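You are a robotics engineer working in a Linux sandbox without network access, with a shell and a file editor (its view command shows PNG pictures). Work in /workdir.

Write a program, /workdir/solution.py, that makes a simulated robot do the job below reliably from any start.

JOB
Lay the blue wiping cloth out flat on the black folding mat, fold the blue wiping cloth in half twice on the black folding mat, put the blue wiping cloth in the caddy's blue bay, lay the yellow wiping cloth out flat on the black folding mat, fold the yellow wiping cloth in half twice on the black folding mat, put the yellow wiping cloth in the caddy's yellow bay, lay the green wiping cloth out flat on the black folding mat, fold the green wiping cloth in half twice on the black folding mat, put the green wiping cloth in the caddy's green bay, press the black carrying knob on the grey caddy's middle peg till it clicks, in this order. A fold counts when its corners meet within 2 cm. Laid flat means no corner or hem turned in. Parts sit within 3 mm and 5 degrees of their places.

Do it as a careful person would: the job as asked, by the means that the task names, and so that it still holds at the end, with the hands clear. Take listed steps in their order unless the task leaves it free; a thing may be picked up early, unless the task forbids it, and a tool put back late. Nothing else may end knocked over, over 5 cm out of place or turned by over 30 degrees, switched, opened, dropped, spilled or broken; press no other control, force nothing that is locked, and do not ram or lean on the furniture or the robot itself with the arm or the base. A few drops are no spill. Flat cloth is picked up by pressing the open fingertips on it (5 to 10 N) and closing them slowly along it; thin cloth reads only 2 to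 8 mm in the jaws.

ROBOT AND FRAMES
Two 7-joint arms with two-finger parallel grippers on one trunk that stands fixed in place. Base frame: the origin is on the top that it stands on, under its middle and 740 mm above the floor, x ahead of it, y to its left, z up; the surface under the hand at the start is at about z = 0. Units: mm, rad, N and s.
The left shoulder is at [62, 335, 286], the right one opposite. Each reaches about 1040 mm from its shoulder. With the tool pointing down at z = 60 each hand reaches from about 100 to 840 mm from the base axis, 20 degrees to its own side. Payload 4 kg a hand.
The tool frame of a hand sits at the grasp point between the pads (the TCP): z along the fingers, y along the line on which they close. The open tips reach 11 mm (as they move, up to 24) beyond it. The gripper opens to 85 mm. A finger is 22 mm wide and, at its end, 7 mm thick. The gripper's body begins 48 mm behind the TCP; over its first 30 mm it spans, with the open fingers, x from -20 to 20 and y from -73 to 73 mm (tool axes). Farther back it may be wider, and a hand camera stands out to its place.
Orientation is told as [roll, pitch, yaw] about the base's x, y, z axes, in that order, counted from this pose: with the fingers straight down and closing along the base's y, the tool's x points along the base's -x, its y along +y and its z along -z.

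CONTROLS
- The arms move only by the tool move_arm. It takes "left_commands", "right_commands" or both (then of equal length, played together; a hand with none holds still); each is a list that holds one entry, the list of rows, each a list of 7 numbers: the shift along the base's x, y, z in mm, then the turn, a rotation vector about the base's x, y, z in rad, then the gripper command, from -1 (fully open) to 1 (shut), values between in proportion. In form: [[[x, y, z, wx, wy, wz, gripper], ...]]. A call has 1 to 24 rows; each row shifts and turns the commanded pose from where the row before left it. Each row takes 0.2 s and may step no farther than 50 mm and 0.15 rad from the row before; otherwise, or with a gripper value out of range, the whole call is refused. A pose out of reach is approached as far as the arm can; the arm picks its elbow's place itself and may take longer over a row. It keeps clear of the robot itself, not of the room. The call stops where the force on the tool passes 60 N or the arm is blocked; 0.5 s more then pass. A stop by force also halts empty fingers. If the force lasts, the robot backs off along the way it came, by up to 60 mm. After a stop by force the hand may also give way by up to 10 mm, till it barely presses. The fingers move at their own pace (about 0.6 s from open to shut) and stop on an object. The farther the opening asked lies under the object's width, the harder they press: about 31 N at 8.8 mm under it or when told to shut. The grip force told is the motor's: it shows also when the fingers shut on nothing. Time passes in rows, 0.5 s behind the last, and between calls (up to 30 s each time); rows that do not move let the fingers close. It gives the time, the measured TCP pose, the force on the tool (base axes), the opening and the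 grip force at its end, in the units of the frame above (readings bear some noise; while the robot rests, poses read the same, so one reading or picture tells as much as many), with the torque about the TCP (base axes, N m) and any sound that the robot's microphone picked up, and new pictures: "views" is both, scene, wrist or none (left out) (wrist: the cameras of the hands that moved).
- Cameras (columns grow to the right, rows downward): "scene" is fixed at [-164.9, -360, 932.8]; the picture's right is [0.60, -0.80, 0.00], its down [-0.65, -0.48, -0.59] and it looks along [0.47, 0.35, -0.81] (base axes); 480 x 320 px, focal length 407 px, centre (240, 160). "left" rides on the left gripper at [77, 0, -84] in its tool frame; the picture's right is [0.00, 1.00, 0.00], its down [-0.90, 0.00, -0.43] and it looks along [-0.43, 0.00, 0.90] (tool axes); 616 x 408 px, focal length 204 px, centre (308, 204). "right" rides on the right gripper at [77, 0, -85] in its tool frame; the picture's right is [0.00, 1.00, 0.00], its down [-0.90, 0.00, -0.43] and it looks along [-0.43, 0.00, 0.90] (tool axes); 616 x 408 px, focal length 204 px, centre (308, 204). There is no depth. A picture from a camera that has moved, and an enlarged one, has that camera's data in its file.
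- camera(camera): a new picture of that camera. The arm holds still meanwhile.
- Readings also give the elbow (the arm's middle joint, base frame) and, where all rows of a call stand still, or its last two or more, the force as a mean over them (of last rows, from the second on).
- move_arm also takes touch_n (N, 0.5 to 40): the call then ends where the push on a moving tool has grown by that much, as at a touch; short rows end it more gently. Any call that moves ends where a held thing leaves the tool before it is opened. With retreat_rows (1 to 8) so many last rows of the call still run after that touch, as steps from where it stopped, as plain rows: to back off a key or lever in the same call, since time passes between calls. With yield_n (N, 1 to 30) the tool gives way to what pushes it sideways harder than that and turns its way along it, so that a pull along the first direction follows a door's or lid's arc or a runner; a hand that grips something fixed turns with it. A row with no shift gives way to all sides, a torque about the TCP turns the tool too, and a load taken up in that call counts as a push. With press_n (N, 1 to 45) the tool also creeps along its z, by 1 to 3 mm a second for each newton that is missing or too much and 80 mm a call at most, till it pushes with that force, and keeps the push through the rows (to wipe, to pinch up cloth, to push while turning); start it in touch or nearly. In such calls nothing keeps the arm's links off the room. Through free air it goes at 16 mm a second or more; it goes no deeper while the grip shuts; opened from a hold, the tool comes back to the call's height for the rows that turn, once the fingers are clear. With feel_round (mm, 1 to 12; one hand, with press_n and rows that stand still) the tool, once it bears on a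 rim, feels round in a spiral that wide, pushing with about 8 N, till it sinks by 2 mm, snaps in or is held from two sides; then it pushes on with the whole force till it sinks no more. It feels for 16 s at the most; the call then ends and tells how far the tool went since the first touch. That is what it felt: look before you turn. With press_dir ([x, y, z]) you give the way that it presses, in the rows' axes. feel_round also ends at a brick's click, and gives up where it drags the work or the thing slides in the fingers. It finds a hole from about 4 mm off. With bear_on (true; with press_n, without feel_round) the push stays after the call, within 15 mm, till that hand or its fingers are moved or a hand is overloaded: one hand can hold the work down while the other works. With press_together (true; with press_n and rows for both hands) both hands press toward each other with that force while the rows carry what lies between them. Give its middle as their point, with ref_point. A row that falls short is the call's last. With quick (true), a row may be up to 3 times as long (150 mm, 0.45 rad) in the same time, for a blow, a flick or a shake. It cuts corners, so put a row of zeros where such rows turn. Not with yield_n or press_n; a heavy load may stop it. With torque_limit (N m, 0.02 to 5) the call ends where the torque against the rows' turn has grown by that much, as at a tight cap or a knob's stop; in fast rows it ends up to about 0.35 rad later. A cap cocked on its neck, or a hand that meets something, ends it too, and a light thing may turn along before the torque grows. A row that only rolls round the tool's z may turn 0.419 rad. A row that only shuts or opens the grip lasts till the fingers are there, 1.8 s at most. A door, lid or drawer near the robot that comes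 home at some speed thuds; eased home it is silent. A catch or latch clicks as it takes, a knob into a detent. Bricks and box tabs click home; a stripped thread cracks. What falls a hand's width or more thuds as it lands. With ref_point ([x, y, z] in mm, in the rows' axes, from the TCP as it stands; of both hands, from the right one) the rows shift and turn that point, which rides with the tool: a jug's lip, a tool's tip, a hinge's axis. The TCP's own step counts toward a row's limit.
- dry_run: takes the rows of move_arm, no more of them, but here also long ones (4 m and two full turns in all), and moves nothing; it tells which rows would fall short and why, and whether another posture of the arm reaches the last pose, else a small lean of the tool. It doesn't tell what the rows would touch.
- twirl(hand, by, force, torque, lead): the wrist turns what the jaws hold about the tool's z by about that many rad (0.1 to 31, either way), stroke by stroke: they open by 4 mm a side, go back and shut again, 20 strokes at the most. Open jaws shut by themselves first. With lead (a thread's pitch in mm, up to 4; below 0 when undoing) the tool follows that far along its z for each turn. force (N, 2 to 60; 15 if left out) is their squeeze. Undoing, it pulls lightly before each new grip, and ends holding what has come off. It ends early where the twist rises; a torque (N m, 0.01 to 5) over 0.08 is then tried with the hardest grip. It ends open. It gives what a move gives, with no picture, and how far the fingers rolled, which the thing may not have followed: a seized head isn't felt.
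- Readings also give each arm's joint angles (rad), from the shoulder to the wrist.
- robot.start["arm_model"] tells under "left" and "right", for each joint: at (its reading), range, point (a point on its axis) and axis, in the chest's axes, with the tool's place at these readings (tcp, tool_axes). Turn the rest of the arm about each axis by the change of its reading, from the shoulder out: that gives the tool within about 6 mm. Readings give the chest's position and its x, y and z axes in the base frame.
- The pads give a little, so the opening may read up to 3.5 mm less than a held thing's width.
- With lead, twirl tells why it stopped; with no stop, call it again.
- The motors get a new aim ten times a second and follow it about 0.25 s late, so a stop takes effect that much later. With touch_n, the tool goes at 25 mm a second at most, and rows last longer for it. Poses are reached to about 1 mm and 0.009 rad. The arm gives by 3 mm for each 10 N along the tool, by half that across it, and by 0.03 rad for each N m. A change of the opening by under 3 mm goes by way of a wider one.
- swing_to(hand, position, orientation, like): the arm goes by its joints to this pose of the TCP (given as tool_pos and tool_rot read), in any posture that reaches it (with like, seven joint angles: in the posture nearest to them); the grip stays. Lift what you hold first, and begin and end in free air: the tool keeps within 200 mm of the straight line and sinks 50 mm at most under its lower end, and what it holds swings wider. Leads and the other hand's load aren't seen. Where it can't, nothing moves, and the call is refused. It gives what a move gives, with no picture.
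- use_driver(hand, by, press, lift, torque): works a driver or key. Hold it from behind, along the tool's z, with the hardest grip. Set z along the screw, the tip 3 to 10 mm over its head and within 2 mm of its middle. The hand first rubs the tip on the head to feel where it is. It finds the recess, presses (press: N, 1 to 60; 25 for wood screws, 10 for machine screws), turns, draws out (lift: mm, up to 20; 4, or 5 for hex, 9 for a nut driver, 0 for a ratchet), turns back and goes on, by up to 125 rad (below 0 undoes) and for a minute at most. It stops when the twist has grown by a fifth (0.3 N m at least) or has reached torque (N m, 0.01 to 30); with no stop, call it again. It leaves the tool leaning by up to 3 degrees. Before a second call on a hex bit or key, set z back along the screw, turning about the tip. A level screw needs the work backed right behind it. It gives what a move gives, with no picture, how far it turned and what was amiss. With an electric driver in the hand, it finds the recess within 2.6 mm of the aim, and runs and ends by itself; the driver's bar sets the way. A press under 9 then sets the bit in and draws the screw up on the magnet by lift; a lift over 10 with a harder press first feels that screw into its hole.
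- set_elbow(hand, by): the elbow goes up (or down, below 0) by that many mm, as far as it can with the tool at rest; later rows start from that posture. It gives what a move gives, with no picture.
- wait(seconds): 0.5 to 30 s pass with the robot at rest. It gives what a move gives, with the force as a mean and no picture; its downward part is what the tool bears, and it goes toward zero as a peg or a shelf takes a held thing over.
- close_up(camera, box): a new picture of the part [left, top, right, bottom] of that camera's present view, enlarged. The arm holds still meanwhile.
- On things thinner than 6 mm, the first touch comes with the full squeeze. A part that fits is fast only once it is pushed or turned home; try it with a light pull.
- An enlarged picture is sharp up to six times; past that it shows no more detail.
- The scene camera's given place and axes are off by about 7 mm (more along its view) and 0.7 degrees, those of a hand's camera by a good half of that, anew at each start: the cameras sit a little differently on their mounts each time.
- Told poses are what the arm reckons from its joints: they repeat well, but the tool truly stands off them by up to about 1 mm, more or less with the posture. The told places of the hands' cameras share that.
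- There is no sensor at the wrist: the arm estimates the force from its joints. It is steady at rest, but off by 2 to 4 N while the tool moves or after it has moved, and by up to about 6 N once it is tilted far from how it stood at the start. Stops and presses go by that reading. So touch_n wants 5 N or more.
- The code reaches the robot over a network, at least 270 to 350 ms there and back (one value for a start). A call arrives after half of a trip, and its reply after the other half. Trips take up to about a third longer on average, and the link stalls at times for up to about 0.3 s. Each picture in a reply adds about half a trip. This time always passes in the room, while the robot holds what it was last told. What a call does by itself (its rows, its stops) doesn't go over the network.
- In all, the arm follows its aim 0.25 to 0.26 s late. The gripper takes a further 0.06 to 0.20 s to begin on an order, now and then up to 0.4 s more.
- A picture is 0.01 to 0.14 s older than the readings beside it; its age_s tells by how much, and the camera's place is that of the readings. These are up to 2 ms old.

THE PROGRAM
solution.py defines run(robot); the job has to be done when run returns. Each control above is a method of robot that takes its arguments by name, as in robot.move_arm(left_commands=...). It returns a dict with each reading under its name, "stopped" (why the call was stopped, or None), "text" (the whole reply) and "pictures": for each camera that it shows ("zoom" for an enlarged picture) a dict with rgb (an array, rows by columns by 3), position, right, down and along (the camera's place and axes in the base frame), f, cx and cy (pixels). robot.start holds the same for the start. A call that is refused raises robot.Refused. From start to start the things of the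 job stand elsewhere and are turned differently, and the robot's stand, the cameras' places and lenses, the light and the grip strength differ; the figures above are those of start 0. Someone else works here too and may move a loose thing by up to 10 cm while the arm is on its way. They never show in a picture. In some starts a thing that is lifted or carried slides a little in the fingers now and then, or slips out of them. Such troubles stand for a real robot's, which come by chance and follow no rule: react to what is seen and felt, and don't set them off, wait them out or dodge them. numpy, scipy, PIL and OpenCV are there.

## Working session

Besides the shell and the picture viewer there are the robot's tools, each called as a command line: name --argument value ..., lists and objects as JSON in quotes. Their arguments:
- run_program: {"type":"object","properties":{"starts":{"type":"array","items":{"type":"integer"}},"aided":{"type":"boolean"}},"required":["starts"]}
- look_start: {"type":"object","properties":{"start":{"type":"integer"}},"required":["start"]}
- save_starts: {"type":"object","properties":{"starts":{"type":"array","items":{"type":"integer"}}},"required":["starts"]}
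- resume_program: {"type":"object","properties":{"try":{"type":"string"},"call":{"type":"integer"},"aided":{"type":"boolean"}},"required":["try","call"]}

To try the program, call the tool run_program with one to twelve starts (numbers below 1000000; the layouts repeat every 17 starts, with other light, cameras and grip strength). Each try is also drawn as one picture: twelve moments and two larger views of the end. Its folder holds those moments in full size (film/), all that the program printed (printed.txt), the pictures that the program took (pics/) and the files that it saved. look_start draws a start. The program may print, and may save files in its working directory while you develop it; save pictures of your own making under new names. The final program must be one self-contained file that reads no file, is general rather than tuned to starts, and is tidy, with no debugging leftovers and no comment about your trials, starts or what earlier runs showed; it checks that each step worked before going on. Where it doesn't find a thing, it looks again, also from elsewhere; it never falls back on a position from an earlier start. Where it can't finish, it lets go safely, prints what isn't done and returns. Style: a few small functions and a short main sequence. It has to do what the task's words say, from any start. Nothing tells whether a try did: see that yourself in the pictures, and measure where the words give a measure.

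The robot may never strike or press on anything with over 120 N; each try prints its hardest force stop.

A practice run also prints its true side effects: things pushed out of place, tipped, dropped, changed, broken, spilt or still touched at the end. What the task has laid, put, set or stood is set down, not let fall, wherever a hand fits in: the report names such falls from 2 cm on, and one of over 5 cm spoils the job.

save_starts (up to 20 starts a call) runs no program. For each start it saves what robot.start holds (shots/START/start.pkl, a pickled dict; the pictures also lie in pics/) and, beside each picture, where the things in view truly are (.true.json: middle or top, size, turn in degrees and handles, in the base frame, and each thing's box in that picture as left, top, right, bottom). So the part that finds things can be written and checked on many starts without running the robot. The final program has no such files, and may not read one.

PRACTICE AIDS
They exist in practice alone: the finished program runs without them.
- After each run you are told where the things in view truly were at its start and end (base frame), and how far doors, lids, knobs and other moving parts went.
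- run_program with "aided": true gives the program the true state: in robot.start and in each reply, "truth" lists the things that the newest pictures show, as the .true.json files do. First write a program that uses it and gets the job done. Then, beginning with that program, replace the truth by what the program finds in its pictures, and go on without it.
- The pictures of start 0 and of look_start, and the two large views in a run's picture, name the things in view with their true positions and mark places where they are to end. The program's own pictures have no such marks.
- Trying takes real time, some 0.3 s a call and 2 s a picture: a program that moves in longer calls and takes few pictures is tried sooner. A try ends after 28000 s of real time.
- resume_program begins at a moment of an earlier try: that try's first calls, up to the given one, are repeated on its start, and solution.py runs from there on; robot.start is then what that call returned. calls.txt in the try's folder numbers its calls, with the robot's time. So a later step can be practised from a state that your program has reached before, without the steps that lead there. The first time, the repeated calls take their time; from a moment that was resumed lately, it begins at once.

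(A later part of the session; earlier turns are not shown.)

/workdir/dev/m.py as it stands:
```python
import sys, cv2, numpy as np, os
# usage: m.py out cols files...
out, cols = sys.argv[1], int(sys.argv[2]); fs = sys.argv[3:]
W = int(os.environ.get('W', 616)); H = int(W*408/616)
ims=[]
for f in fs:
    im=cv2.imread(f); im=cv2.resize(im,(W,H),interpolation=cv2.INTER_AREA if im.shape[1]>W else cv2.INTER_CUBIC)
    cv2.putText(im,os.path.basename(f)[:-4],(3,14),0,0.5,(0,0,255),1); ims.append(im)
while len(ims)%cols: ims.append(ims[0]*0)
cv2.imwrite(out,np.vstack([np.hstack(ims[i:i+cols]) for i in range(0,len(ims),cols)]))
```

run_program --starts '[120,121,122,123,124,125,126,127,128,132]' --aided false

```text
start 120: the program ran to its end; ended at 1086 s after 399 calls; force stops 0; side effects: none; picture: runs/113_start120/film.png
truly, at the start (base frame, mm): blue wiping cloth middle [320.0, -89.0, 16.0], its own corners [[371.0, 7.0, 3.0], [373.0, -112.0, 3.0], [341.0, -197.0, 3.0], [272.0, -44.0, 3.0]], 39% lying open; black folding mat top [360.0, -95.0, 2.0], turned -90.0 degrees; caddy's blue bay top [278.0, 165.0, 4.0], turned -90.0 degrees; yellow wiping cloth middle [267.0, -334.0, 15.0], its own corners [[207.0, -348.0, 19.0], [225.0, -423.0, 1.0], [404.0, -295.0, 3.0], [227.0, -215.0, 5.0]], 47% lying open; caddy's yellow bay top [278.0, 330.0, 4.0], turned -90.0 degrees; green wiping cloth middle [524.0, -372.0, 15.0], its own corners [[413.0, -299.0, 1.0], [554.0, -318.0, 1.0], [620.0, -348.0, 1.0], [540.0, -496.0, 4.0]], 41% lying open; caddy's green bay top [443.0, 165.0, 4.0], turned -90.0 degrees; black carrying knob middle [480.0, 316.0, 29.0], turned -41.0 degrees; glove box middle [670.0, 140.0, 30.0], turned -93.0 degrees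; swab box middle [670.0, -70.0, 23.0], turned -91.0 degrees; grey caddy middle [360.0, 248.0, 27.0], turned -90.0 degrees; hand paste tin middle [670.0, -260.0, 30.0], turned -90.0 degrees; hairnet box middle [670.0, -460.0, 35.0], turned -87.0 degrees
truly, at the end (base frame, mm): blue wiping cloth middle [281.0, 168.0, 7.0], its own corners [[338.0, 226.0, 8.0], [341.0, 224.0, 8.0], [344.0, 224.0, 6.0], [334.0, 226.0, 5.0]], 26% lying open; black folding mat top [360.0, -95.0, 2.0], turned -90.0 degrees; caddy's blue bay top [279.0, 165.0, 4.0], turned -90.0 degrees; yellow wiping cloth middle [280.0, 332.0, 7.0], its own corners [[337.0, 390.0, 5.0], [339.0, 388.0, 5.0], [340.0, 390.0, 12.0], [330.0, 393.0, 12.0]], 27% lying open; caddy's yellow bay top [278.0, 330.0, 4.0], turned -90.0 degrees; green wiping cloth middle [438.0, 164.0, 7.0], its own corners [[381.0, 223.0, 6.0], [381.0, 193.0, 5.0], [378.0, 220.0, 11.0], [382.0, 223.0, 10.0]], 26% lying open; caddy's green bay top [444.0, 165.0, 4.0], turned -90.0 degrees; black carrying knob middle [361.0, 247.0, 63.0], turned -41.0 degrees; grey caddy middle [361.0, 247.0, 27.0], turned -90.0 degrees; hairnet box middle [670.0, -460.0, 35.0], turned -87.0 degrees; hand paste tin middle [670.0, -260.0, 30.0], turned -90.0 degrees; glove box middle [670.0, 140.0, 30.0], turned -93.0 degrees

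start 121: the program ran to its end; ended at 2151 s after 786 calls; force stops 0; side effects: none; picture: runs/113_start121/film.png
truly, at the start (base frame, mm): blue wiping cloth middle [280.0, -46.0, 16.0], its own corners [[321.0, 49.0, 3.0], [348.0, -71.0, 3.0], [271.0, -175.0, 3.0], [228.0, -1.0, 3.0]], 44% lying open; black folding mat top [310.0, -95.0, 2.0], turned -90.0 degrees; caddy's blue bay top [228.0, 165.0, 4.0], turned -90.0 degrees; yellow wiping cloth middle [206.0, -341.0, 14.0], its own corners [[164.0, -367.0, 1.0], [208.0, -448.0, 1.0], [286.0, -234.0, 3.0], [117.0, -258.0, 1.0]], 42% lying open; green wiping cloth middle [438.0, -369.0, 21.0], its own corners [[358.0, -324.0, 1.0], [479.0, -340.0, 1.0], [525.0, -390.0, 1.0], [451.0, -471.0, 9.0]], 28% lying open; caddy's green bay top [393.0, 165.0, 4.0], turned -90.0 degrees; black carrying knob middle [403.0, 284.0, 29.0], turned 61.0 degrees; glove box middle [620.0, 140.0, 30.0], turned -93.0 degrees; hand paste tin middle [620.0, -260.0, 30.0], turned -90.0 degrees; hairnet box middle [620.0, -460.0, 35.0], turned -87.0 degrees; swab box middle [620.0, -70.0, 23.0], turned -91.0 degrees; grey caddy middle [310.0, 248.0, 27.0], turned -90.0 degrees
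truly, at the end (base frame, mm): blue wiping cloth middle [336.0, -85.0, 4.0], its own corners [[452.0, -198.0, 19.0], [217.0, -207.0, 3.0], [220.0, 38.0, 9.0], [457.0, 32.0, 3.0]], 100% lying open; black folding mat top [310.0, -95.0, 2.0], turned -90.0 degrees; caddy's blue bay top [231.0, 196.0, 4.0], turned -89.0 degrees; yellow wiping cloth middle [207.0, -341.0, 13.0], its own corners [[164.0, -367.0, 1.0], [208.0, -448.0, 1.0], [303.0, -237.0, 6.0], [117.0, -258.0, 1.0]], 44% lying open; green wiping cloth middle [438.0, -369.0, 21.0], its own corners [[358.0, -324.0, 1.0], [479.0, -340.0, 1.0], [525.0, -390.0, 1.0], [451.0, -471.0, 9.0]], 28% lying open; caddy's green bay top [396.0, 200.0, 4.0], turned -89.0 degrees; black carrying knob middle [405.0, 318.0, 29.0], turned 62.0 degrees; grey caddy middle [312.0, 280.0, 27.0], turned -89.0 degrees; glove box middle [620.0, 140.0, 30.0], turned -93.0 degrees
Stopped: cut off by the test's time limit. Not done: folding and stowing the blue cloth, folding and stowing the yellow cloth, folding and stowing the green cloth, pressing the knob on.

start 122: the program ran to its end; ended at 1174 s after 437 calls; force stops 0; side effects: none; picture: runs/113_start122/film.png
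truly, at the start (base frame, mm): blue wiping cloth middle [322.0, -119.0, 16.0], its own corners [[384.0, -26.0, 3.0], [365.0, -140.0, 3.0], [355.0, -238.0, 11.0], [269.0, -97.0, 3.0]], 41% lying open; black folding mat top [360.0, -95.0, 2.0], turned -90.0 degrees; caddy's blue bay top [278.0, 165.0, 4.0], turned -90.0 degrees; yellow wiping cloth middle [280.0, -384.0, 17.0], its own corners [[225.0, -385.0, 19.0], [236.0, -473.0, 1.0], [383.0, -318.0, 1.0], [223.0, -278.0, 1.0]], 41% lying open; caddy's yellow bay top [278.0, 330.0, 4.0], turned -90.0 degrees; green wiping cloth middle [486.0, -381.0, 21.0], its own corners [[454.0, -296.0, 1.0], [549.0, -347.0, 1.0], [562.0, -432.0, 1.0], [461.0, -483.0, 9.0]], 29% lying open; caddy's green bay top [443.0, 165.0, 4.0], turned -90.0 degrees; black carrying knob middle [442.0, 233.0, 29.0], turned 84.0 degrees; glove box middle [670.0, 140.0, 30.0], turned -93.0 degrees; swab box middle [670.0, -70.0, 23.0], turned -91.0 degrees; grey caddy middle [360.0, 248.0, 27.0], turned -90.0 degrees; hand paste tin middle [670.0, -260.0, 30.0], turned -90.0 degrees; hairnet box middle [670.0, -460.0, 35.0], turned -87.0 degrees
truly, at the end (base frame, mm): blue wiping cloth middle [284.0, 173.0, 7.0], its own corners [[344.0, 229.0, 5.0], [345.0, 228.0, 5.0], [346.0, 222.0, 6.0], [341.0, 227.0, 10.0]], 26% lying open; black folding mat top [360.0, -95.0, 2.0], turned -90.0 degrees; caddy's blue bay top [278.0, 165.0, 4.0], turned -90.0 degrees; yellow wiping cloth middle [281.0, 331.0, 8.0], its own corners [[345.0, 387.0, 7.0], [335.0, 389.0, 14.0], [333.0, 390.0, 5.0], [333.0, 386.0, 6.0]], 26% lying open; caddy's yellow bay top [278.0, 330.0, 4.0], turned -90.0 degrees; green wiping cloth middle [438.0, 165.0, 7.0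], its own corners [[381.0, 228.0, 6.0], [383.0, 225.0, 5.0], [383.0, 221.0, 11.0], [386.0, 221.0, 9.0]], 26% lying open; caddy's green bay top [443.0, 165.0, 4.0], turned -90.0 degrees; black carrying knob middle [360.0, 248.0, 63.0], turned 91.0 degrees; grey caddy middle [360.0, 248.0, 27.0], turned -90.0 degrees; hairnet box middle [670.0, -460.0, 35.0], turned -87.0 degrees; hand paste tin middle [670.0, -260.0, 30.0], turned -90.0 degrees; glove box middle [670.0, 140.0, 30.0], turned -93.0 degrees

start 123: the program ran to its end; ended at 1192 s after 419 calls; force stops 0; side effects: none; picture: runs/113_start123/film.png
truly, at the start (base frame, mm): blue wiping cloth middle [321.0, -76.0, 17.0], its own corners [[392.0, 8.0, 3.0], [364.0, -102.0, 3.0], [343.0, -204.0, 13.0], [273.0, -27.0, 3.0]], 40% lying open; black folding mat top [360.0, -95.0, 2.0], turned -90.0 degrees; caddy's blue bay top [278.0, 165.0, 4.0], turned -90.0 degrees; yellow wiping cloth middle [217.0, -337.0, 19.0], its own corners [[188.0, -364.0, 1.0], [214.0, -433.0, 18.0], [307.0, -278.0, 1.0], [160.0, -270.0, 3.0]], 32% lying open; caddy's yellow bay top [278.0, 330.0, 4.0], turned -90.0 degrees; green wiping cloth middle [513.0, -357.0, 15.0], its own corners [[385.0, -339.0, 1.0], [531.0, -296.0, 1.0], [593.0, -326.0, 1.0], [586.0, -456.0, 8.0]], 40% lying open; caddy's green bay top [443.0, 165.0, 4.0], turned -90.0 degrees; black carrying knob middle [472.0, 371.0, 29.0], turned -171.0 degrees; grey caddy middle [360.0, 248.0, 27.0], turned -90.0 degrees; glove box middle [670.0, 140.0, 30.0], turned -93.0 degrees; swab box middle [670.0, -70.0, 23.0], turned -91.0 degrees; hairnet box middle [670.0, -460.0, 35.0], turned -87.0 degrees; hand paste tin middle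 [670.0, -260.0, 30.0], turned -90.0 degrees
truly, at the end (base frame, mm): blue wiping cloth middle [282.0, 168.0, 7.0], its own corners [[337.0, 230.0, 5.0], [339.0, 219.0, 9.0], [346.0, 216.0, 10.0], [341.0, 230.0, 5.0]], 28% lying open; black folding mat top [360.0, -95.0, 2.0], turned -90.0 degrees; caddy's blue bay top [277.0, 165.0, 4.0], turned -90.0 degrees; yellow wiping cloth middle [269.0, 336.0, 7.0], its own corners [[328.0, 383.0, 12.0], [319.0, 385.0, 12.0], [328.0, 396.0, 7.0], [326.0, 397.0, 7.0]], 27% lying open; caddy's yellow bay top [277.0, 330.0, 4.0], turned -90.0 degrees; green wiping cloth middle [435.0, 161.0, 7.0], its own corners [[380.0, 227.0, 5.0], [378.0, 220.0, 5.0], [381.0, 216.0, 10.0], [381.0, 217.0, 9.0]], 27% lying open; caddy's green bay top [442.0, 165.0, 4.0], turned -90.0 degrees; black carrying knob middle [360.0, 248.0, 63.0], turned -170.0 degrees; grey caddy middle [360.0, 248.0, 27.0], turned -90.0 degrees; hairnet box middle [670.0, -460.0, 35.0], turned -87.0 degrees; hand paste tin middle [670.0, -260.0, 30.0], turned -90.0 degrees; glove box middle [670.0, 140.0, 30.0], turned -93.0 degrees

start 124: the program ran to its end; ended at 1411 s after 506 calls; force stops 0; side effects: none; picture: runs/113_start124/film.png
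truly, at the start (base frame, mm): blue wiping cloth middle [339.0, -49.0, 17.0], its own corners [[345.0, 41.0, 3.0], [382.0, -77.0, 3.0], [373.0, -162.0, 11.0], [297.0, -19.0, 4.0]], 42% lying open; black folding mat top [360.0, -95.0, 2.0], turned -90.0 degrees; caddy's blue bay top [278.0, 165.0, 4.0], turned -90.0 degrees; yellow wiping cloth middle [246.0, -372.0, 23.0], its own corners [[181.0, -368.0, 5.0], [192.0, -438.0, 6.0], [364.0, -379.0, 1.0], [238.0, -269.0, 1.0]], 33% lying open; caddy's yellow bay top [278.0, 330.0, 4.0], turned -90.0 degrees; green wiping cloth middle [506.0, -396.0, 17.0], its own corners [[432.0, -331.0, 23.0], [527.0, -343.0, 1.0], [599.0, -369.0, 1.0], [562.0, -504.0, 7.0]], 36% lying open; caddy's green bay top [443.0, 165.0, 4.0], turned -90.0 degrees; black carrying knob middle [405.0, 313.0, 29.0], turned -152.0 degrees; hand paste tin middle [670.0, -260.0, 30.0], turned -90.0 degrees; grey caddy middle [360.0, 248.0, 27.0], turned -90.0 degrees; glove box middle [670.0, 140.0, 30.0], turned -93.0 degrees; hairnet box middle [670.0, -460.0, 35.0], turned -87.0 degrees; swab box middle [670.0, -70.0, 23.0], turned -91.0 degrees
truly, at the end (base frame, mm): blue wiping cloth middle [276.0, 181.0, 8.0], its own corners [[341.0, 234.0, 17.0], [304.0, 219.0, 5.0], [330.0, 236.0, 21.0], [331.0, 233.0, 20.0]], 27% lying open; black folding mat top [360.0, -95.0, 2.0], turned -90.0 degrees; caddy's blue bay top [278.0, 165.0, 4.0], turned -90.0 degrees; yellow wiping cloth middle [278.0, 341.0, 7.0], its own corners [[336.0, 396.0, 8.0], [326.0, 397.0, 8.0], [337.0, 399.0, 5.0], [339.0, 396.0, 8.0]], 27% lying open; caddy's yellow bay top [278.0, 330.0, 4.0], turned -90.0 degrees; green wiping cloth middle [435.0, 170.0, 7.0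], its own corners [[373.0, 224.0, 7.0], [383.0, 229.0, 5.0], [383.0, 230.0, 5.0], [375.0, 218.0, 16.0]], 28% lying open; caddy's green bay top [443.0, 165.0, 4.0], turned -90.0 degrees; black carrying knob middle [360.0, 248.0, 63.0], turned -152.0 degrees; grey caddy middle [360.0, 248.0, 27.0], turned -90.0 degrees; hairnet box middle [670.0, -460.0, 35.0], turned -87.0 degrees; hand paste tin middle [670.0, -260.0, 30.0], turned -90.0 degrees; glove box middle [670.0, 140.0, 30.0], turned -93.0 degrees

start 125: the program ran to its end; ended at 776 s after 273 calls; force stops 0; side effects: none; picture: runs/113_start125/film.png
truly, at the start (base frame, mm): blue wiping cloth middle [374.0, -57.0, 20.0], its own corners [[415.0, 31.0, 3.0], [406.0, -72.0, 3.0], [375.0, -175.0, 3.0], [318.0, -11.0, 22.0]], 32% lying open; black folding mat top [360.0, -95.0, 2.0], turned -90.0 degrees; caddy's blue bay top [278.0, 165.0, 4.0], turned -90.0 degrees; yellow wiping cloth middle [275.0, -389.0, 15.0], its own corners [[225.0, -398.0, 25.0], [237.0, -458.0, 1.0], [407.0, -368.0, 4.0], [226.0, -275.0, 5.0]], 43% lying open; caddy's yellow bay top [278.0, 330.0, 4.0], turned -90.0 degrees; green wiping cloth middle [492.0, -421.0, 14.0], its own corners [[391.0, -338.0, 1.0], [535.0, -395.0, 1.0], [592.0, -435.0, 1.0], [520.0, -530.0, 7.0]], 40% lying open; caddy's green bay top [443.0, 165.0, 4.0], turned -90.0 degrees; black carrying knob middle [474.0, 357.0, 29.0], turned -14.0 degrees; glove box middle [670.0, 140.0, 30.0], turned -93.0 degrees; swab box middle [670.0, -70.0, 23.0], turned -91.0 degrees; grey caddy middle [360.0, 248.0, 27.0], turned -90.0 degrees; hand paste tin middle [670.0, -260.0, 30.0], turned -90.0 degrees; hairnet box middle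 [670.0, -460.0, 35.0], turned -87.0 degrees
truly, at the end (base frame, mm): blue wiping cloth middle [279.0, 168.0, 7.0], its own corners [[337.0, 226.0, 5.0], [331.0, 226.0, 14.0], [339.0, 225.0, 13.0], [332.0, 225.0, 6.0]], 27% lying open; black folding mat top [360.0, -95.0, 2.0], turned -90.0 degrees; caddy's blue bay top [278.0, 165.0, 4.0], turned -90.0 degrees; yellow wiping cloth middle [375.0, -80.0, 6.0], its own corners [[493.0, 33.0, 3.0], [476.0, -205.0, 5.0], [256.0, -181.0, 7.0], [267.0, 45.0, 10.0]], 92% lying open; caddy's yellow bay top [278.0, 330.0, 4.0], turned -90.0 degrees; green wiping cloth middle [325.0, -269.0, 9.0], its own corners [[238.0, -174.0, 31.0], [331.0, -325.0, 23.0], [338.0, -336.0, 4.0], [348.0, -252.0, 1.0]], 45% lying open; caddy's green bay top [443.0, 165.0, 4.0], turned -90.0 degrees; black carrying knob middle [474.0, 357.0, 29.0], turned -14.0 degrees; grey caddy middle [360.0, 248.0, 27.0], turned -90.0 degrees; glove box middle [670.0, 140.0, 30.0], turned -93.0 degrees; swab box middle [670.0, -70.0, 23.0], turned -91.0 degrees
Stopped: two cloths hang together and will not come apart. Not done: folding and stowing the yellow cloth, folding and stowing the green cloth, pressing the knob on.

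start 126: the program ran to its end; ended at 1038 s after 381 calls; force stops 0; side effects: none; picture: runs/113_start126/film.png
truly, at the start (base frame, mm): blue wiping cloth middle [342.0, -68.0, 16.0], its own corners [[394.0, 14.0, 3.0], [400.0, -107.0, 4.0], [337.0, -195.0, 3.0], [310.0, -10.0, 3.0]], 41% lying open; black folding mat top [360.0, -95.0, 2.0], turned -90.0 degrees; caddy's blue bay top [278.0, 165.0, 4.0], turned -90.0 degrees; yellow wiping cloth middle [242.0, -366.0, 15.0], its own corners [[189.0, -378.0, 14.0], [237.0, -451.0, 1.0], [284.0, -270.0, 1.0], [160.0, -277.0, 1.0]], 39% lying open; caddy's yellow bay top [278.0, 330.0, 4.0], turned -90.0 degrees; green wiping cloth middle [507.0, -389.0, 16.0], its own corners [[385.0, -335.0, 3.0], [544.0, -330.0, 1.0], [587.0, -367.0, 1.0], [547.0, -503.0, 7.0]], 39% lying open; caddy's green bay top [443.0, 165.0, 4.0], turned -90.0 degrees; black carrying knob middle [475.0, 313.0, 29.0], turned -21.0 degrees; hairnet box middle [670.0, -460.0, 35.0], turned -87.0 degrees; glove box middle [670.0, 140.0, 30.0], turned -93.0 degrees; swab box middle [670.0, -70.0, 23.0], turned -91.0 degrees; grey caddy middle [360.0, 248.0, 27.0], turned -90.0 degrees; hand paste tin middle [670.0, -260.0, 30.0], turned -90.0 degrees
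truly, at the end (base frame, mm): blue wiping cloth middle [277.0, 172.0, 7.0], its own corners [[340.0, 227.0, 6.0], [335.0, 227.0, 5.0], [333.0, 231.0, 8.0], [336.0, 228.0, 8.0]], 27% lying open; black folding mat top [360.0, -95.0, 2.0], turned -90.0 degrees; caddy's blue bay top [278.0, 165.0, 4.0], turned -90.0 degrees; yellow wiping cloth middle [279.0, 346.0, 7.0], its own corners [[342.0, 400.0, 8.0], [334.0, 402.0, 8.0], [335.0, 400.0, 5.0], [339.0, 401.0, 6.0]], 26% lying open; caddy's yellow bay top [278.0, 330.0, 4.0], turned -90.0 degrees; green wiping cloth middle [438.0, 169.0, 7.0], its own corners [[380.0, 223.0, 5.0], [377.0, 217.0, 7.0], [380.0, 231.0, 8.0], [380.0, 225.0, 6.0]], 27% lying open; caddy's green bay top [443.0, 165.0, 4.0], turned -90.0 degrees; black carrying knob middle [360.0, 248.0, 63.0], turned -21.0 degrees; grey caddy middle [360.0, 248.0, 27.0], turned -90.0 degrees; hairnet box middle [670.0, -460.0, 35.0], turned -87.0 degrees; hand paste tin middle [670.0, -260.0, 30.0], turned -90.0 degrees; glove box middle [670.0, 140.0, 30.0], turned -93.0 degrees

start 127: the program ran to its end; ended at 1017 s after 360 calls; force stops 0; side effects: none; picture: runs/113_start127/film.png
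truly, at the start (base frame, mm): blue wiping cloth middle [361.0, -55.0, 16.0], its own corners [[411.0, 36.0, 3.0], [421.0, -78.0, 3.0], [356.0, -182.0, 3.0], [312.0, -21.0, 3.0]], 44% lying open; black folding mat top [360.0, -95.0, 2.0], turned -90.0 degrees; caddy's blue bay top [278.0, 165.0, 4.0], turned -90.0 degrees; yellow wiping cloth middle [262.0, -342.0, 20.0], its own corners [[208.0, -341.0, 13.0], [224.0, -433.0, 9.0], [354.0, -282.0, 1.0], [231.0, -246.0, 1.0]], 35% lying open; caddy's yellow bay top [278.0, 330.0, 4.0], turned -90.0 degrees; green wiping cloth middle [489.0, -428.0, 15.0], its own corners [[395.0, -331.0, 2.0], [531.0, -386.0, 1.0], [581.0, -450.0, 1.0], [477.0, -552.0, 5.0]], 41% lying open; caddy's green bay top [443.0, 165.0, 4.0], turned -90.0 degrees; black carrying knob middle [510.0, 385.0, 29.0], turned -56.0 degrees; glove box middle [670.0, 140.0, 30.0], turned -93.0 degrees; grey caddy middle [360.0, 248.0, 27.0], turned -90.0 degrees; swab box middle [670.0, -70.0, 23.0], turned -91.0 degrees; hand paste tin middle [670.0, -260.0, 30.0], turned -90.0 degrees; hairnet box middle [670.0, -460.0, 35.0], turned -87.0 degrees
truly, at the end (base frame, mm): blue wiping cloth middle [275.0, 169.0, 7.0], its own corners [[331.0, 224.0, 17.0], [327.0, 223.0, 7.0], [339.0, 226.0, 5.0], [333.0, 226.0, 5.0]], 27% lying open; black folding mat top [360.0, -95.0, 2.0], turned -90.0 degrees; caddy's blue bay top [278.0, 165.0, 4.0], turned -90.0 degrees; yellow wiping cloth middle [272.0, 338.0, 7.0], its own corners [[330.0, 392.0, 11.0], [317.0, 396.0, 10.0], [327.0, 396.0, 5.0], [330.0, 396.0, 6.0]], 26% lying open; caddy's yellow bay top [278.0, 330.0, 4.0], turned -90.0 degrees; green wiping cloth middle [438.0, 168.0, 7.0],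 its own corners [[381.0, 223.0, 5.0], [382.0, 227.0, 8.0], [384.0, 232.0, 7.0], [381.0, 228.0, 6.0]], 26% lying open; caddy's green bay top [443.0, 165.0, 4.0], turned -90.0 degrees; black carrying knob middle [360.0, 248.0, 63.0], turned -56.0 degrees; grey caddy middle [360.0, 248.0, 27.0], turned -90.0 degrees; hairnet box middle [670.0, -460.0, 35.0], turned -87.0 degrees; hand paste tin middle [670.0, -260.0, 30.0], turned -90.0 degrees; glove box middle [670.0, 140.0, 30.0], turned -93.0 degrees

start 128: the program ran to its end; ended at 1091 s after 388 calls; force stops 0; side effects: none; picture: runs/113_start128/film.png
truly, at the start (base frame, mm): blue wiping cloth middle [348.0, -61.0, 18.0], its own corners [[416.0, 16.0, 3.0], [400.0, -90.0, 3.0], [339.0, -179.0, 9.0], [314.0, -16.0, 3.0]], 39% lying open; black folding mat top [360.0, -95.0, 2.0], turned -90.0 degrees; caddy's blue bay top [278.0, 166.0, 4.0], turned -90.0 degrees; yellow wiping cloth middle [266.0, -385.0, 14.0], its own corners [[183.0, -419.0, 16.0], [220.0, -466.0, 1.0], [388.0, -343.0, 1.0], [211.0, -273.0, 1.0]], 42% lying open; caddy's yellow bay top [278.0, 331.0, 4.0], turned -90.0 degrees; green wiping cloth middle [461.0, -359.0, 18.0], its own corners [[383.0, -287.0, 31.0], [505.0, -300.0, 1.0], [546.0, -341.0, 1.0], [501.0, -475.0, 5.0]], 34% lying open; caddy's green bay top [443.0, 166.0, 4.0], turned -90.0 degrees; black carrying knob middle [424.0, 351.0, 29.0], turned 87.0 degrees; glove box middle [670.0, 140.0, 30.0], turned -93.0 degrees; swab box middle [670.0, -70.0, 23.0], turned -91.0 degrees; grey caddy middle [360.0, 248.0, 27.0], turned -90.0 degrees; hand paste tin middle [670.0, -260.0, 30.0], turned -90.0 degrees
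truly, at the end (base frame, mm): blue wiping cloth middle [276.0, 174.0, 7.0], its own corners [[338.0, 229.0, 5.0], [332.0, 231.0, 5.0], [327.0, 236.0, 10.0], [329.0, 237.0, 9.0]], 27% lying open; black folding mat top [360.0, -95.0, 2.0], turned -90.0 degrees; yellow wiping cloth middle [275.0, 335.0, 7.0], its own corners [[334.0, 394.0, 10.0], [325.0, 393.0, 14.0], [330.0, 395.0, 5.0], [331.0, 392.0, 5.0]], 26% lying open; caddy's yellow bay top [277.0, 329.0, 4.0], turned -90.0 degrees; green wiping cloth middle [434.0, 164.0, 6.0], its own corners [[378.0, 227.0, 5.0], [378.0, 221.0, 5.0], [376.0, 221.0, 11.0], [378.0, 225.0, 7.0]], 27% lying open; caddy's green bay top [442.0, 165.0, 4.0], turned -90.0 degrees; black carrying knob middle [359.0, 247.0, 63.0], turned 87.0 degrees; grey caddy middle [359.0, 247.0, 27.0], turned -90.0 degrees; hairnet box middle [670.0, -460.0, 35.0], turned -87.0 degrees; hand paste tin middle [670.0, -260.0, 30.0], turned -90.0 degrees; glove box middle [670.0, 140.0, 30.0], turned -93.0 degrees

start 132: the program ran to its end; ended at 1068 s after 377 calls; force stops 0; side effects: none; picture: runs/113_start132/film.png
truly, at the start (base frame, mm): blue wiping cloth middle [366.0, -52.0, 18.0], its own corners [[398.0, 32.0, 3.0], [431.0, -91.0, 3.0], [403.0, -107.0, 13.0], [326.0, -14.0, 3.0]], 33% lying open; black folding mat top [360.0, -95.0, 2.0], turned -90.0 degrees; caddy's blue bay top [278.0, 165.0, 4.0], turned -90.0 degrees; yellow wiping cloth middle [261.0, -361.0, 15.0], its own corners [[202.0, -364.0, 15.0], [218.0, -454.0, 1.0], [342.0, -287.0, 1.0], [216.0, -246.0, 4.0]], 41% lying open; caddy's yellow bay top [278.0, 330.0, 4.0], turned -90.0 degrees; green wiping cloth middle [476.0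, -349.0, 14.0], its own corners [[403.0, -265.0, 5.0], [513.0, -309.0, 1.0], [572.0, -333.0, 1.0], [498.0, -465.0, 6.0]], 37% lying open; caddy's green bay top [443.0, 165.0, 4.0], turned -90.0 degrees; black carrying knob middle [493.0, 373.0, 29.0], turned -53.0 degrees; grey caddy middle [360.0, 248.0, 27.0], turned -90.0 degrees; hand paste tin middle [670.0, -260.0, 30.0], turned -90.0 degrees; glove box middle [670.0, 140.0, 30.0], turned -93.0 degrees; hairnet box middle [670.0, -460.0, 35.0], turned -87.0 degrees; swab box middle [670.0, -70.0, 23.0], turned -91.0 degrees
truly, at the end (base frame, mm): blue wiping cloth middle [275.0, 173.0, 8.0], its own corners [[338.0, 229.0, 5.0], [300.0, 230.0, 5.0], [331.0, 231.0, 6.0], [332.0, 231.0, 5.0]], 26% lying open; black folding mat top [360.0, -95.0, 2.0], turned -90.0 degrees; caddy's blue bay top [278.0, 166.0, 4.0], turned -90.0 degrees; yellow wiping cloth middle [266.0, 338.0, 7.0], its own corners [[325.0, 387.0, 10.0], [321.0, 387.0, 11.0], [325.0, 399.0, 5.0], [327.0, 399.0, 6.0]], 28% lying open; caddy's yellow bay top [278.0, 331.0, 4.0], turned -90.0 degrees; green wiping cloth middle [435.0, 167.0, 7.0], its own corners [[380.0, 229.0, 5.0], [377.0, 218.0, 5.0], [376.0, 221.0, 8.0], [380.0, 225.0, 6.0]], 27% lying open; caddy's green bay top [443.0, 166.0, 4.0], turned -90.0 degrees; black carrying knob middle [360.0, 248.0, 63.0], turned -52.0 degrees; grey caddy middle [360.0, 248.0, 27.0], turned -90.0 degrees; hairnet box middle [670.0, -460.0, 35.0], turned -87.0 degrees; hand paste tin middle [670.0, -260.0, 30.0], turned -90.0 degrees; glove box middle [670.0, 140.0, 30.0], turned -93.0 degrees
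```

```bash
cd /workdir; cp v/final_1225.py solution.py; grep -c "time.time" solution.py; python3 -c "import solution; print(solution.ATTEMPTS)"
```

```text
0
8
```

```bash
cd /workdir; python3 - <<'E'
from scipy.spatial.distance import pdist
C={120:[[381,223,6],[381,193,5],[378,220,11],[382,223,10]],124:[[341,234,17],[304,219,5],[330,236,21],[331,233,20]],132:[[338,229,5],[300,230,5],[331,231,6],[332,231,5]],
'122y':[[345,387,7],[335,389,14],[333,390,5],[333,386,6]],'123b':[[337,230,5],[339,219,9],[346,216,10],[341,230,5]],'123y':[[328,383,12],[319,385,12],[328,396,7],[326,397,7]],'126g':[[380,223,5],[377,217,7],[380,231,8],[380,225,6]],'127b':[[331,224,17],[327,223,7],[339,226,5],[333,226,5]],'128b':[[338,229,5],[332,231,5],[327,236,10],[329,237,9]]}
print({k:round(float(pdist(v).max()),1) for k,v in C.items()})
E
W=180 timeout 25 python3 dev/m.py v/b.png 10 $(ls runs/113_start121/pics/*zoom.png | sort -t/ -k4 -n | tail -n +10 | head -90); W=260 timeout 25 python3 dev/m.py v/c.png 7 $(ls runs/113_start132/pics/*zoom.png | sort -t/ -k4 -n | sed -n 12,25p) $(ls runs/113_start124/pics/*zoom.png | sort -t/ -k4 -n | sed -n 14,34p) $(ls runs/113_start120/pics/*zoom.png | sort -t/ -k4 -n | tail -14); cmp solution.py v/final_1225.py && echo clean
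```

```text
{120: 30.4, 124: 41.7, 132: 38.0, '122y': 12.5, '123b': 17.4, '123y': 15.1, '126g': 14.4, '127b': 14.6, '128b': 14.0}
clean
```

View /workdir/v/b.png

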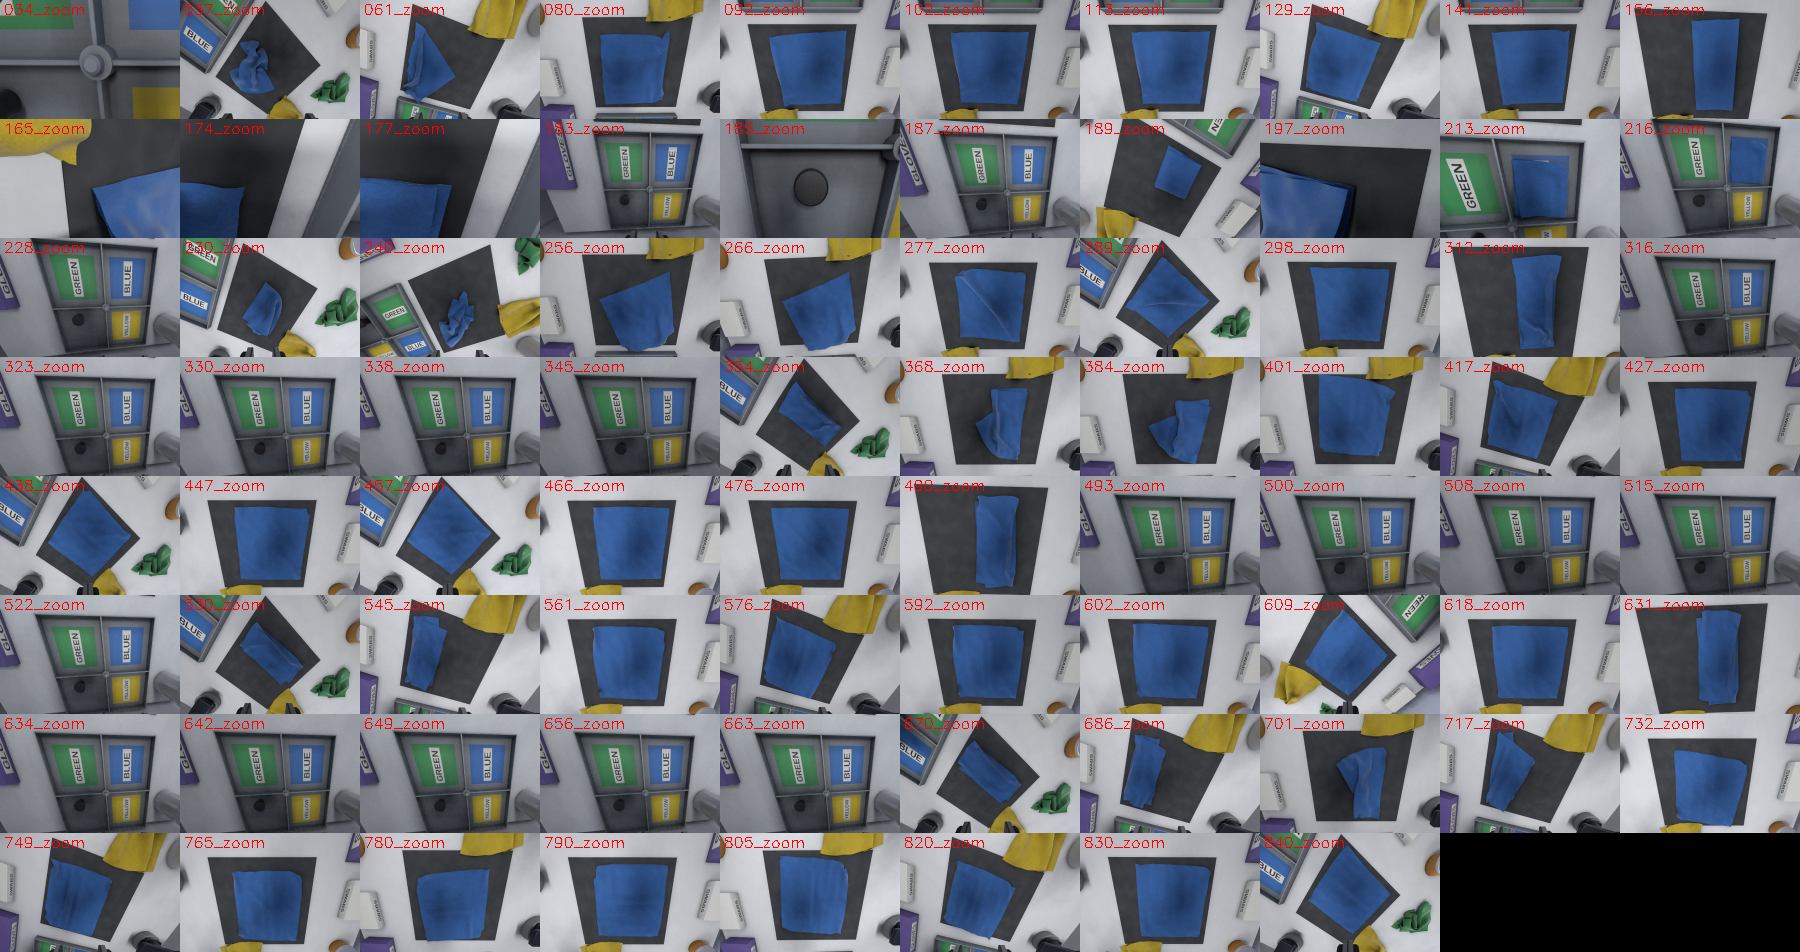

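View /workdir/v/c.png

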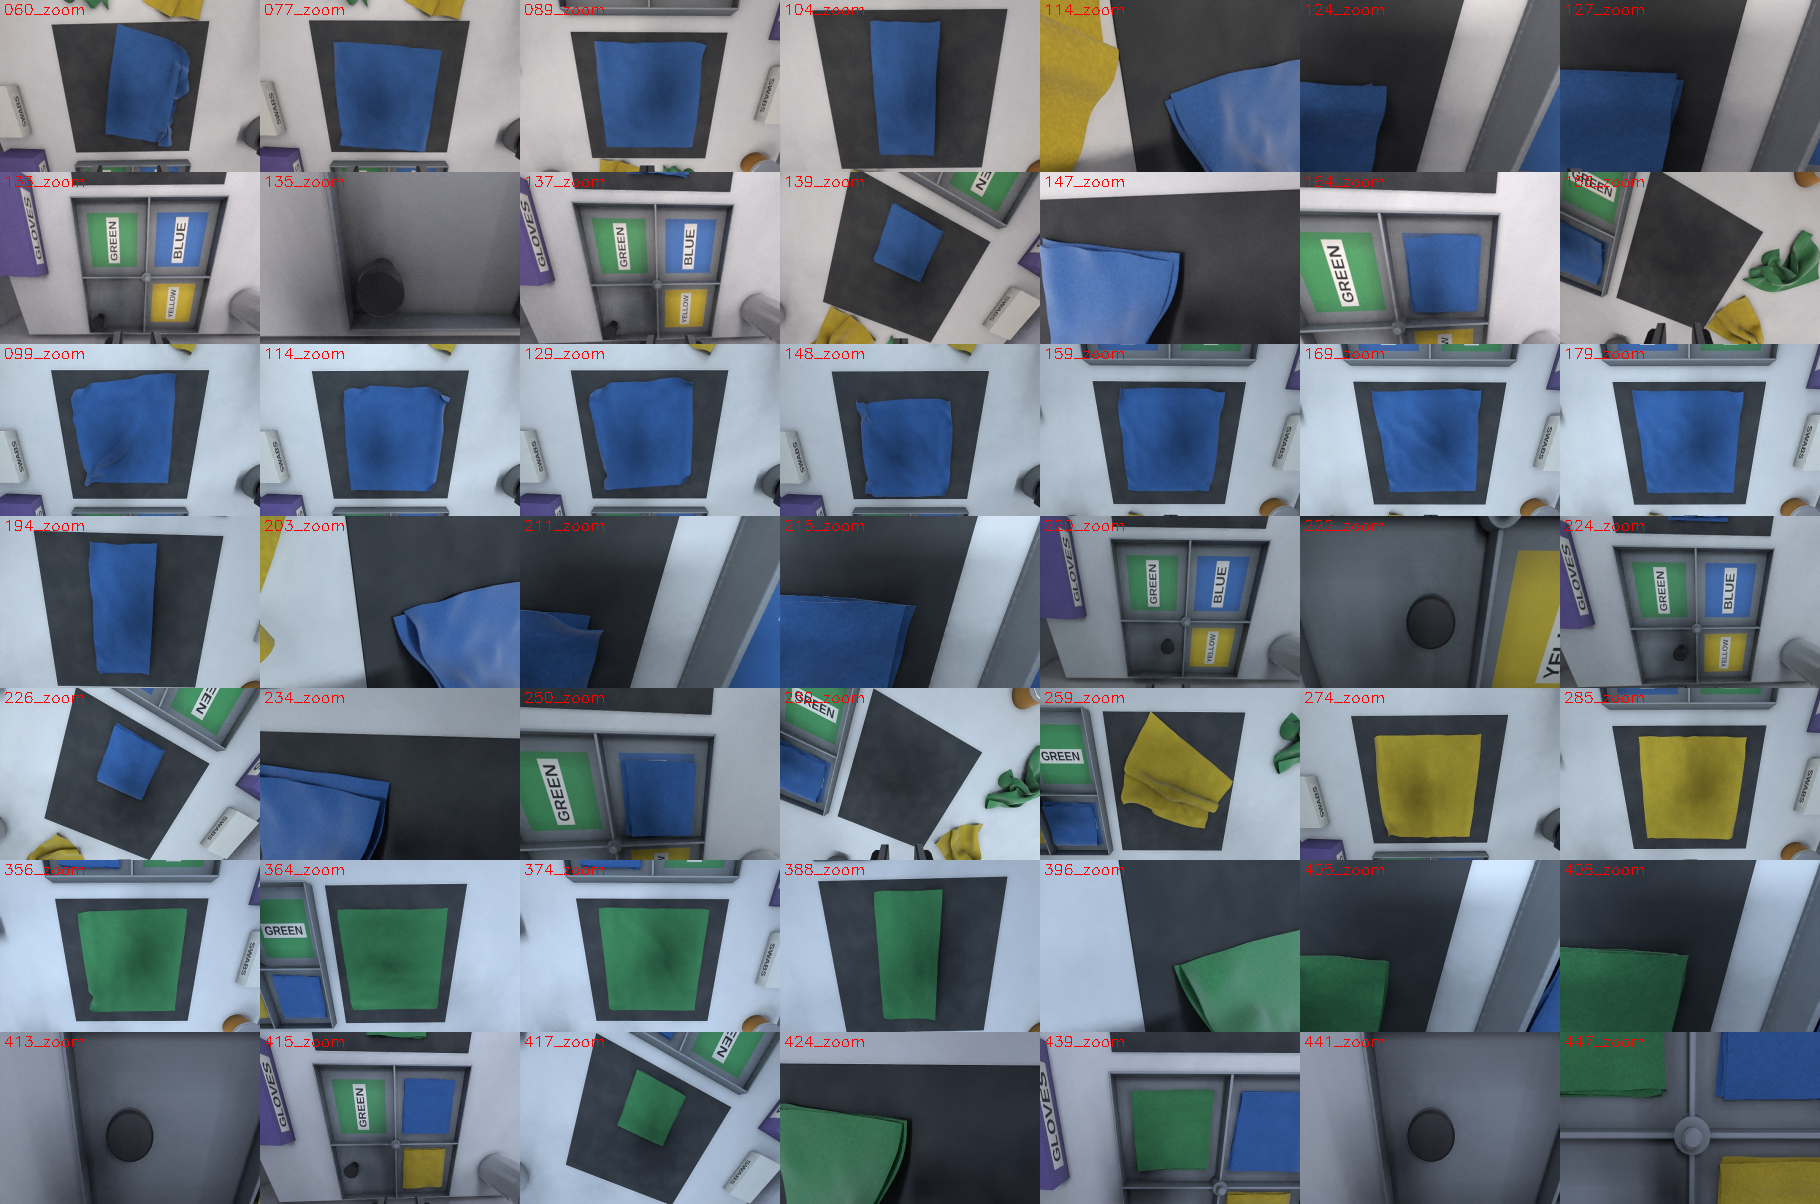

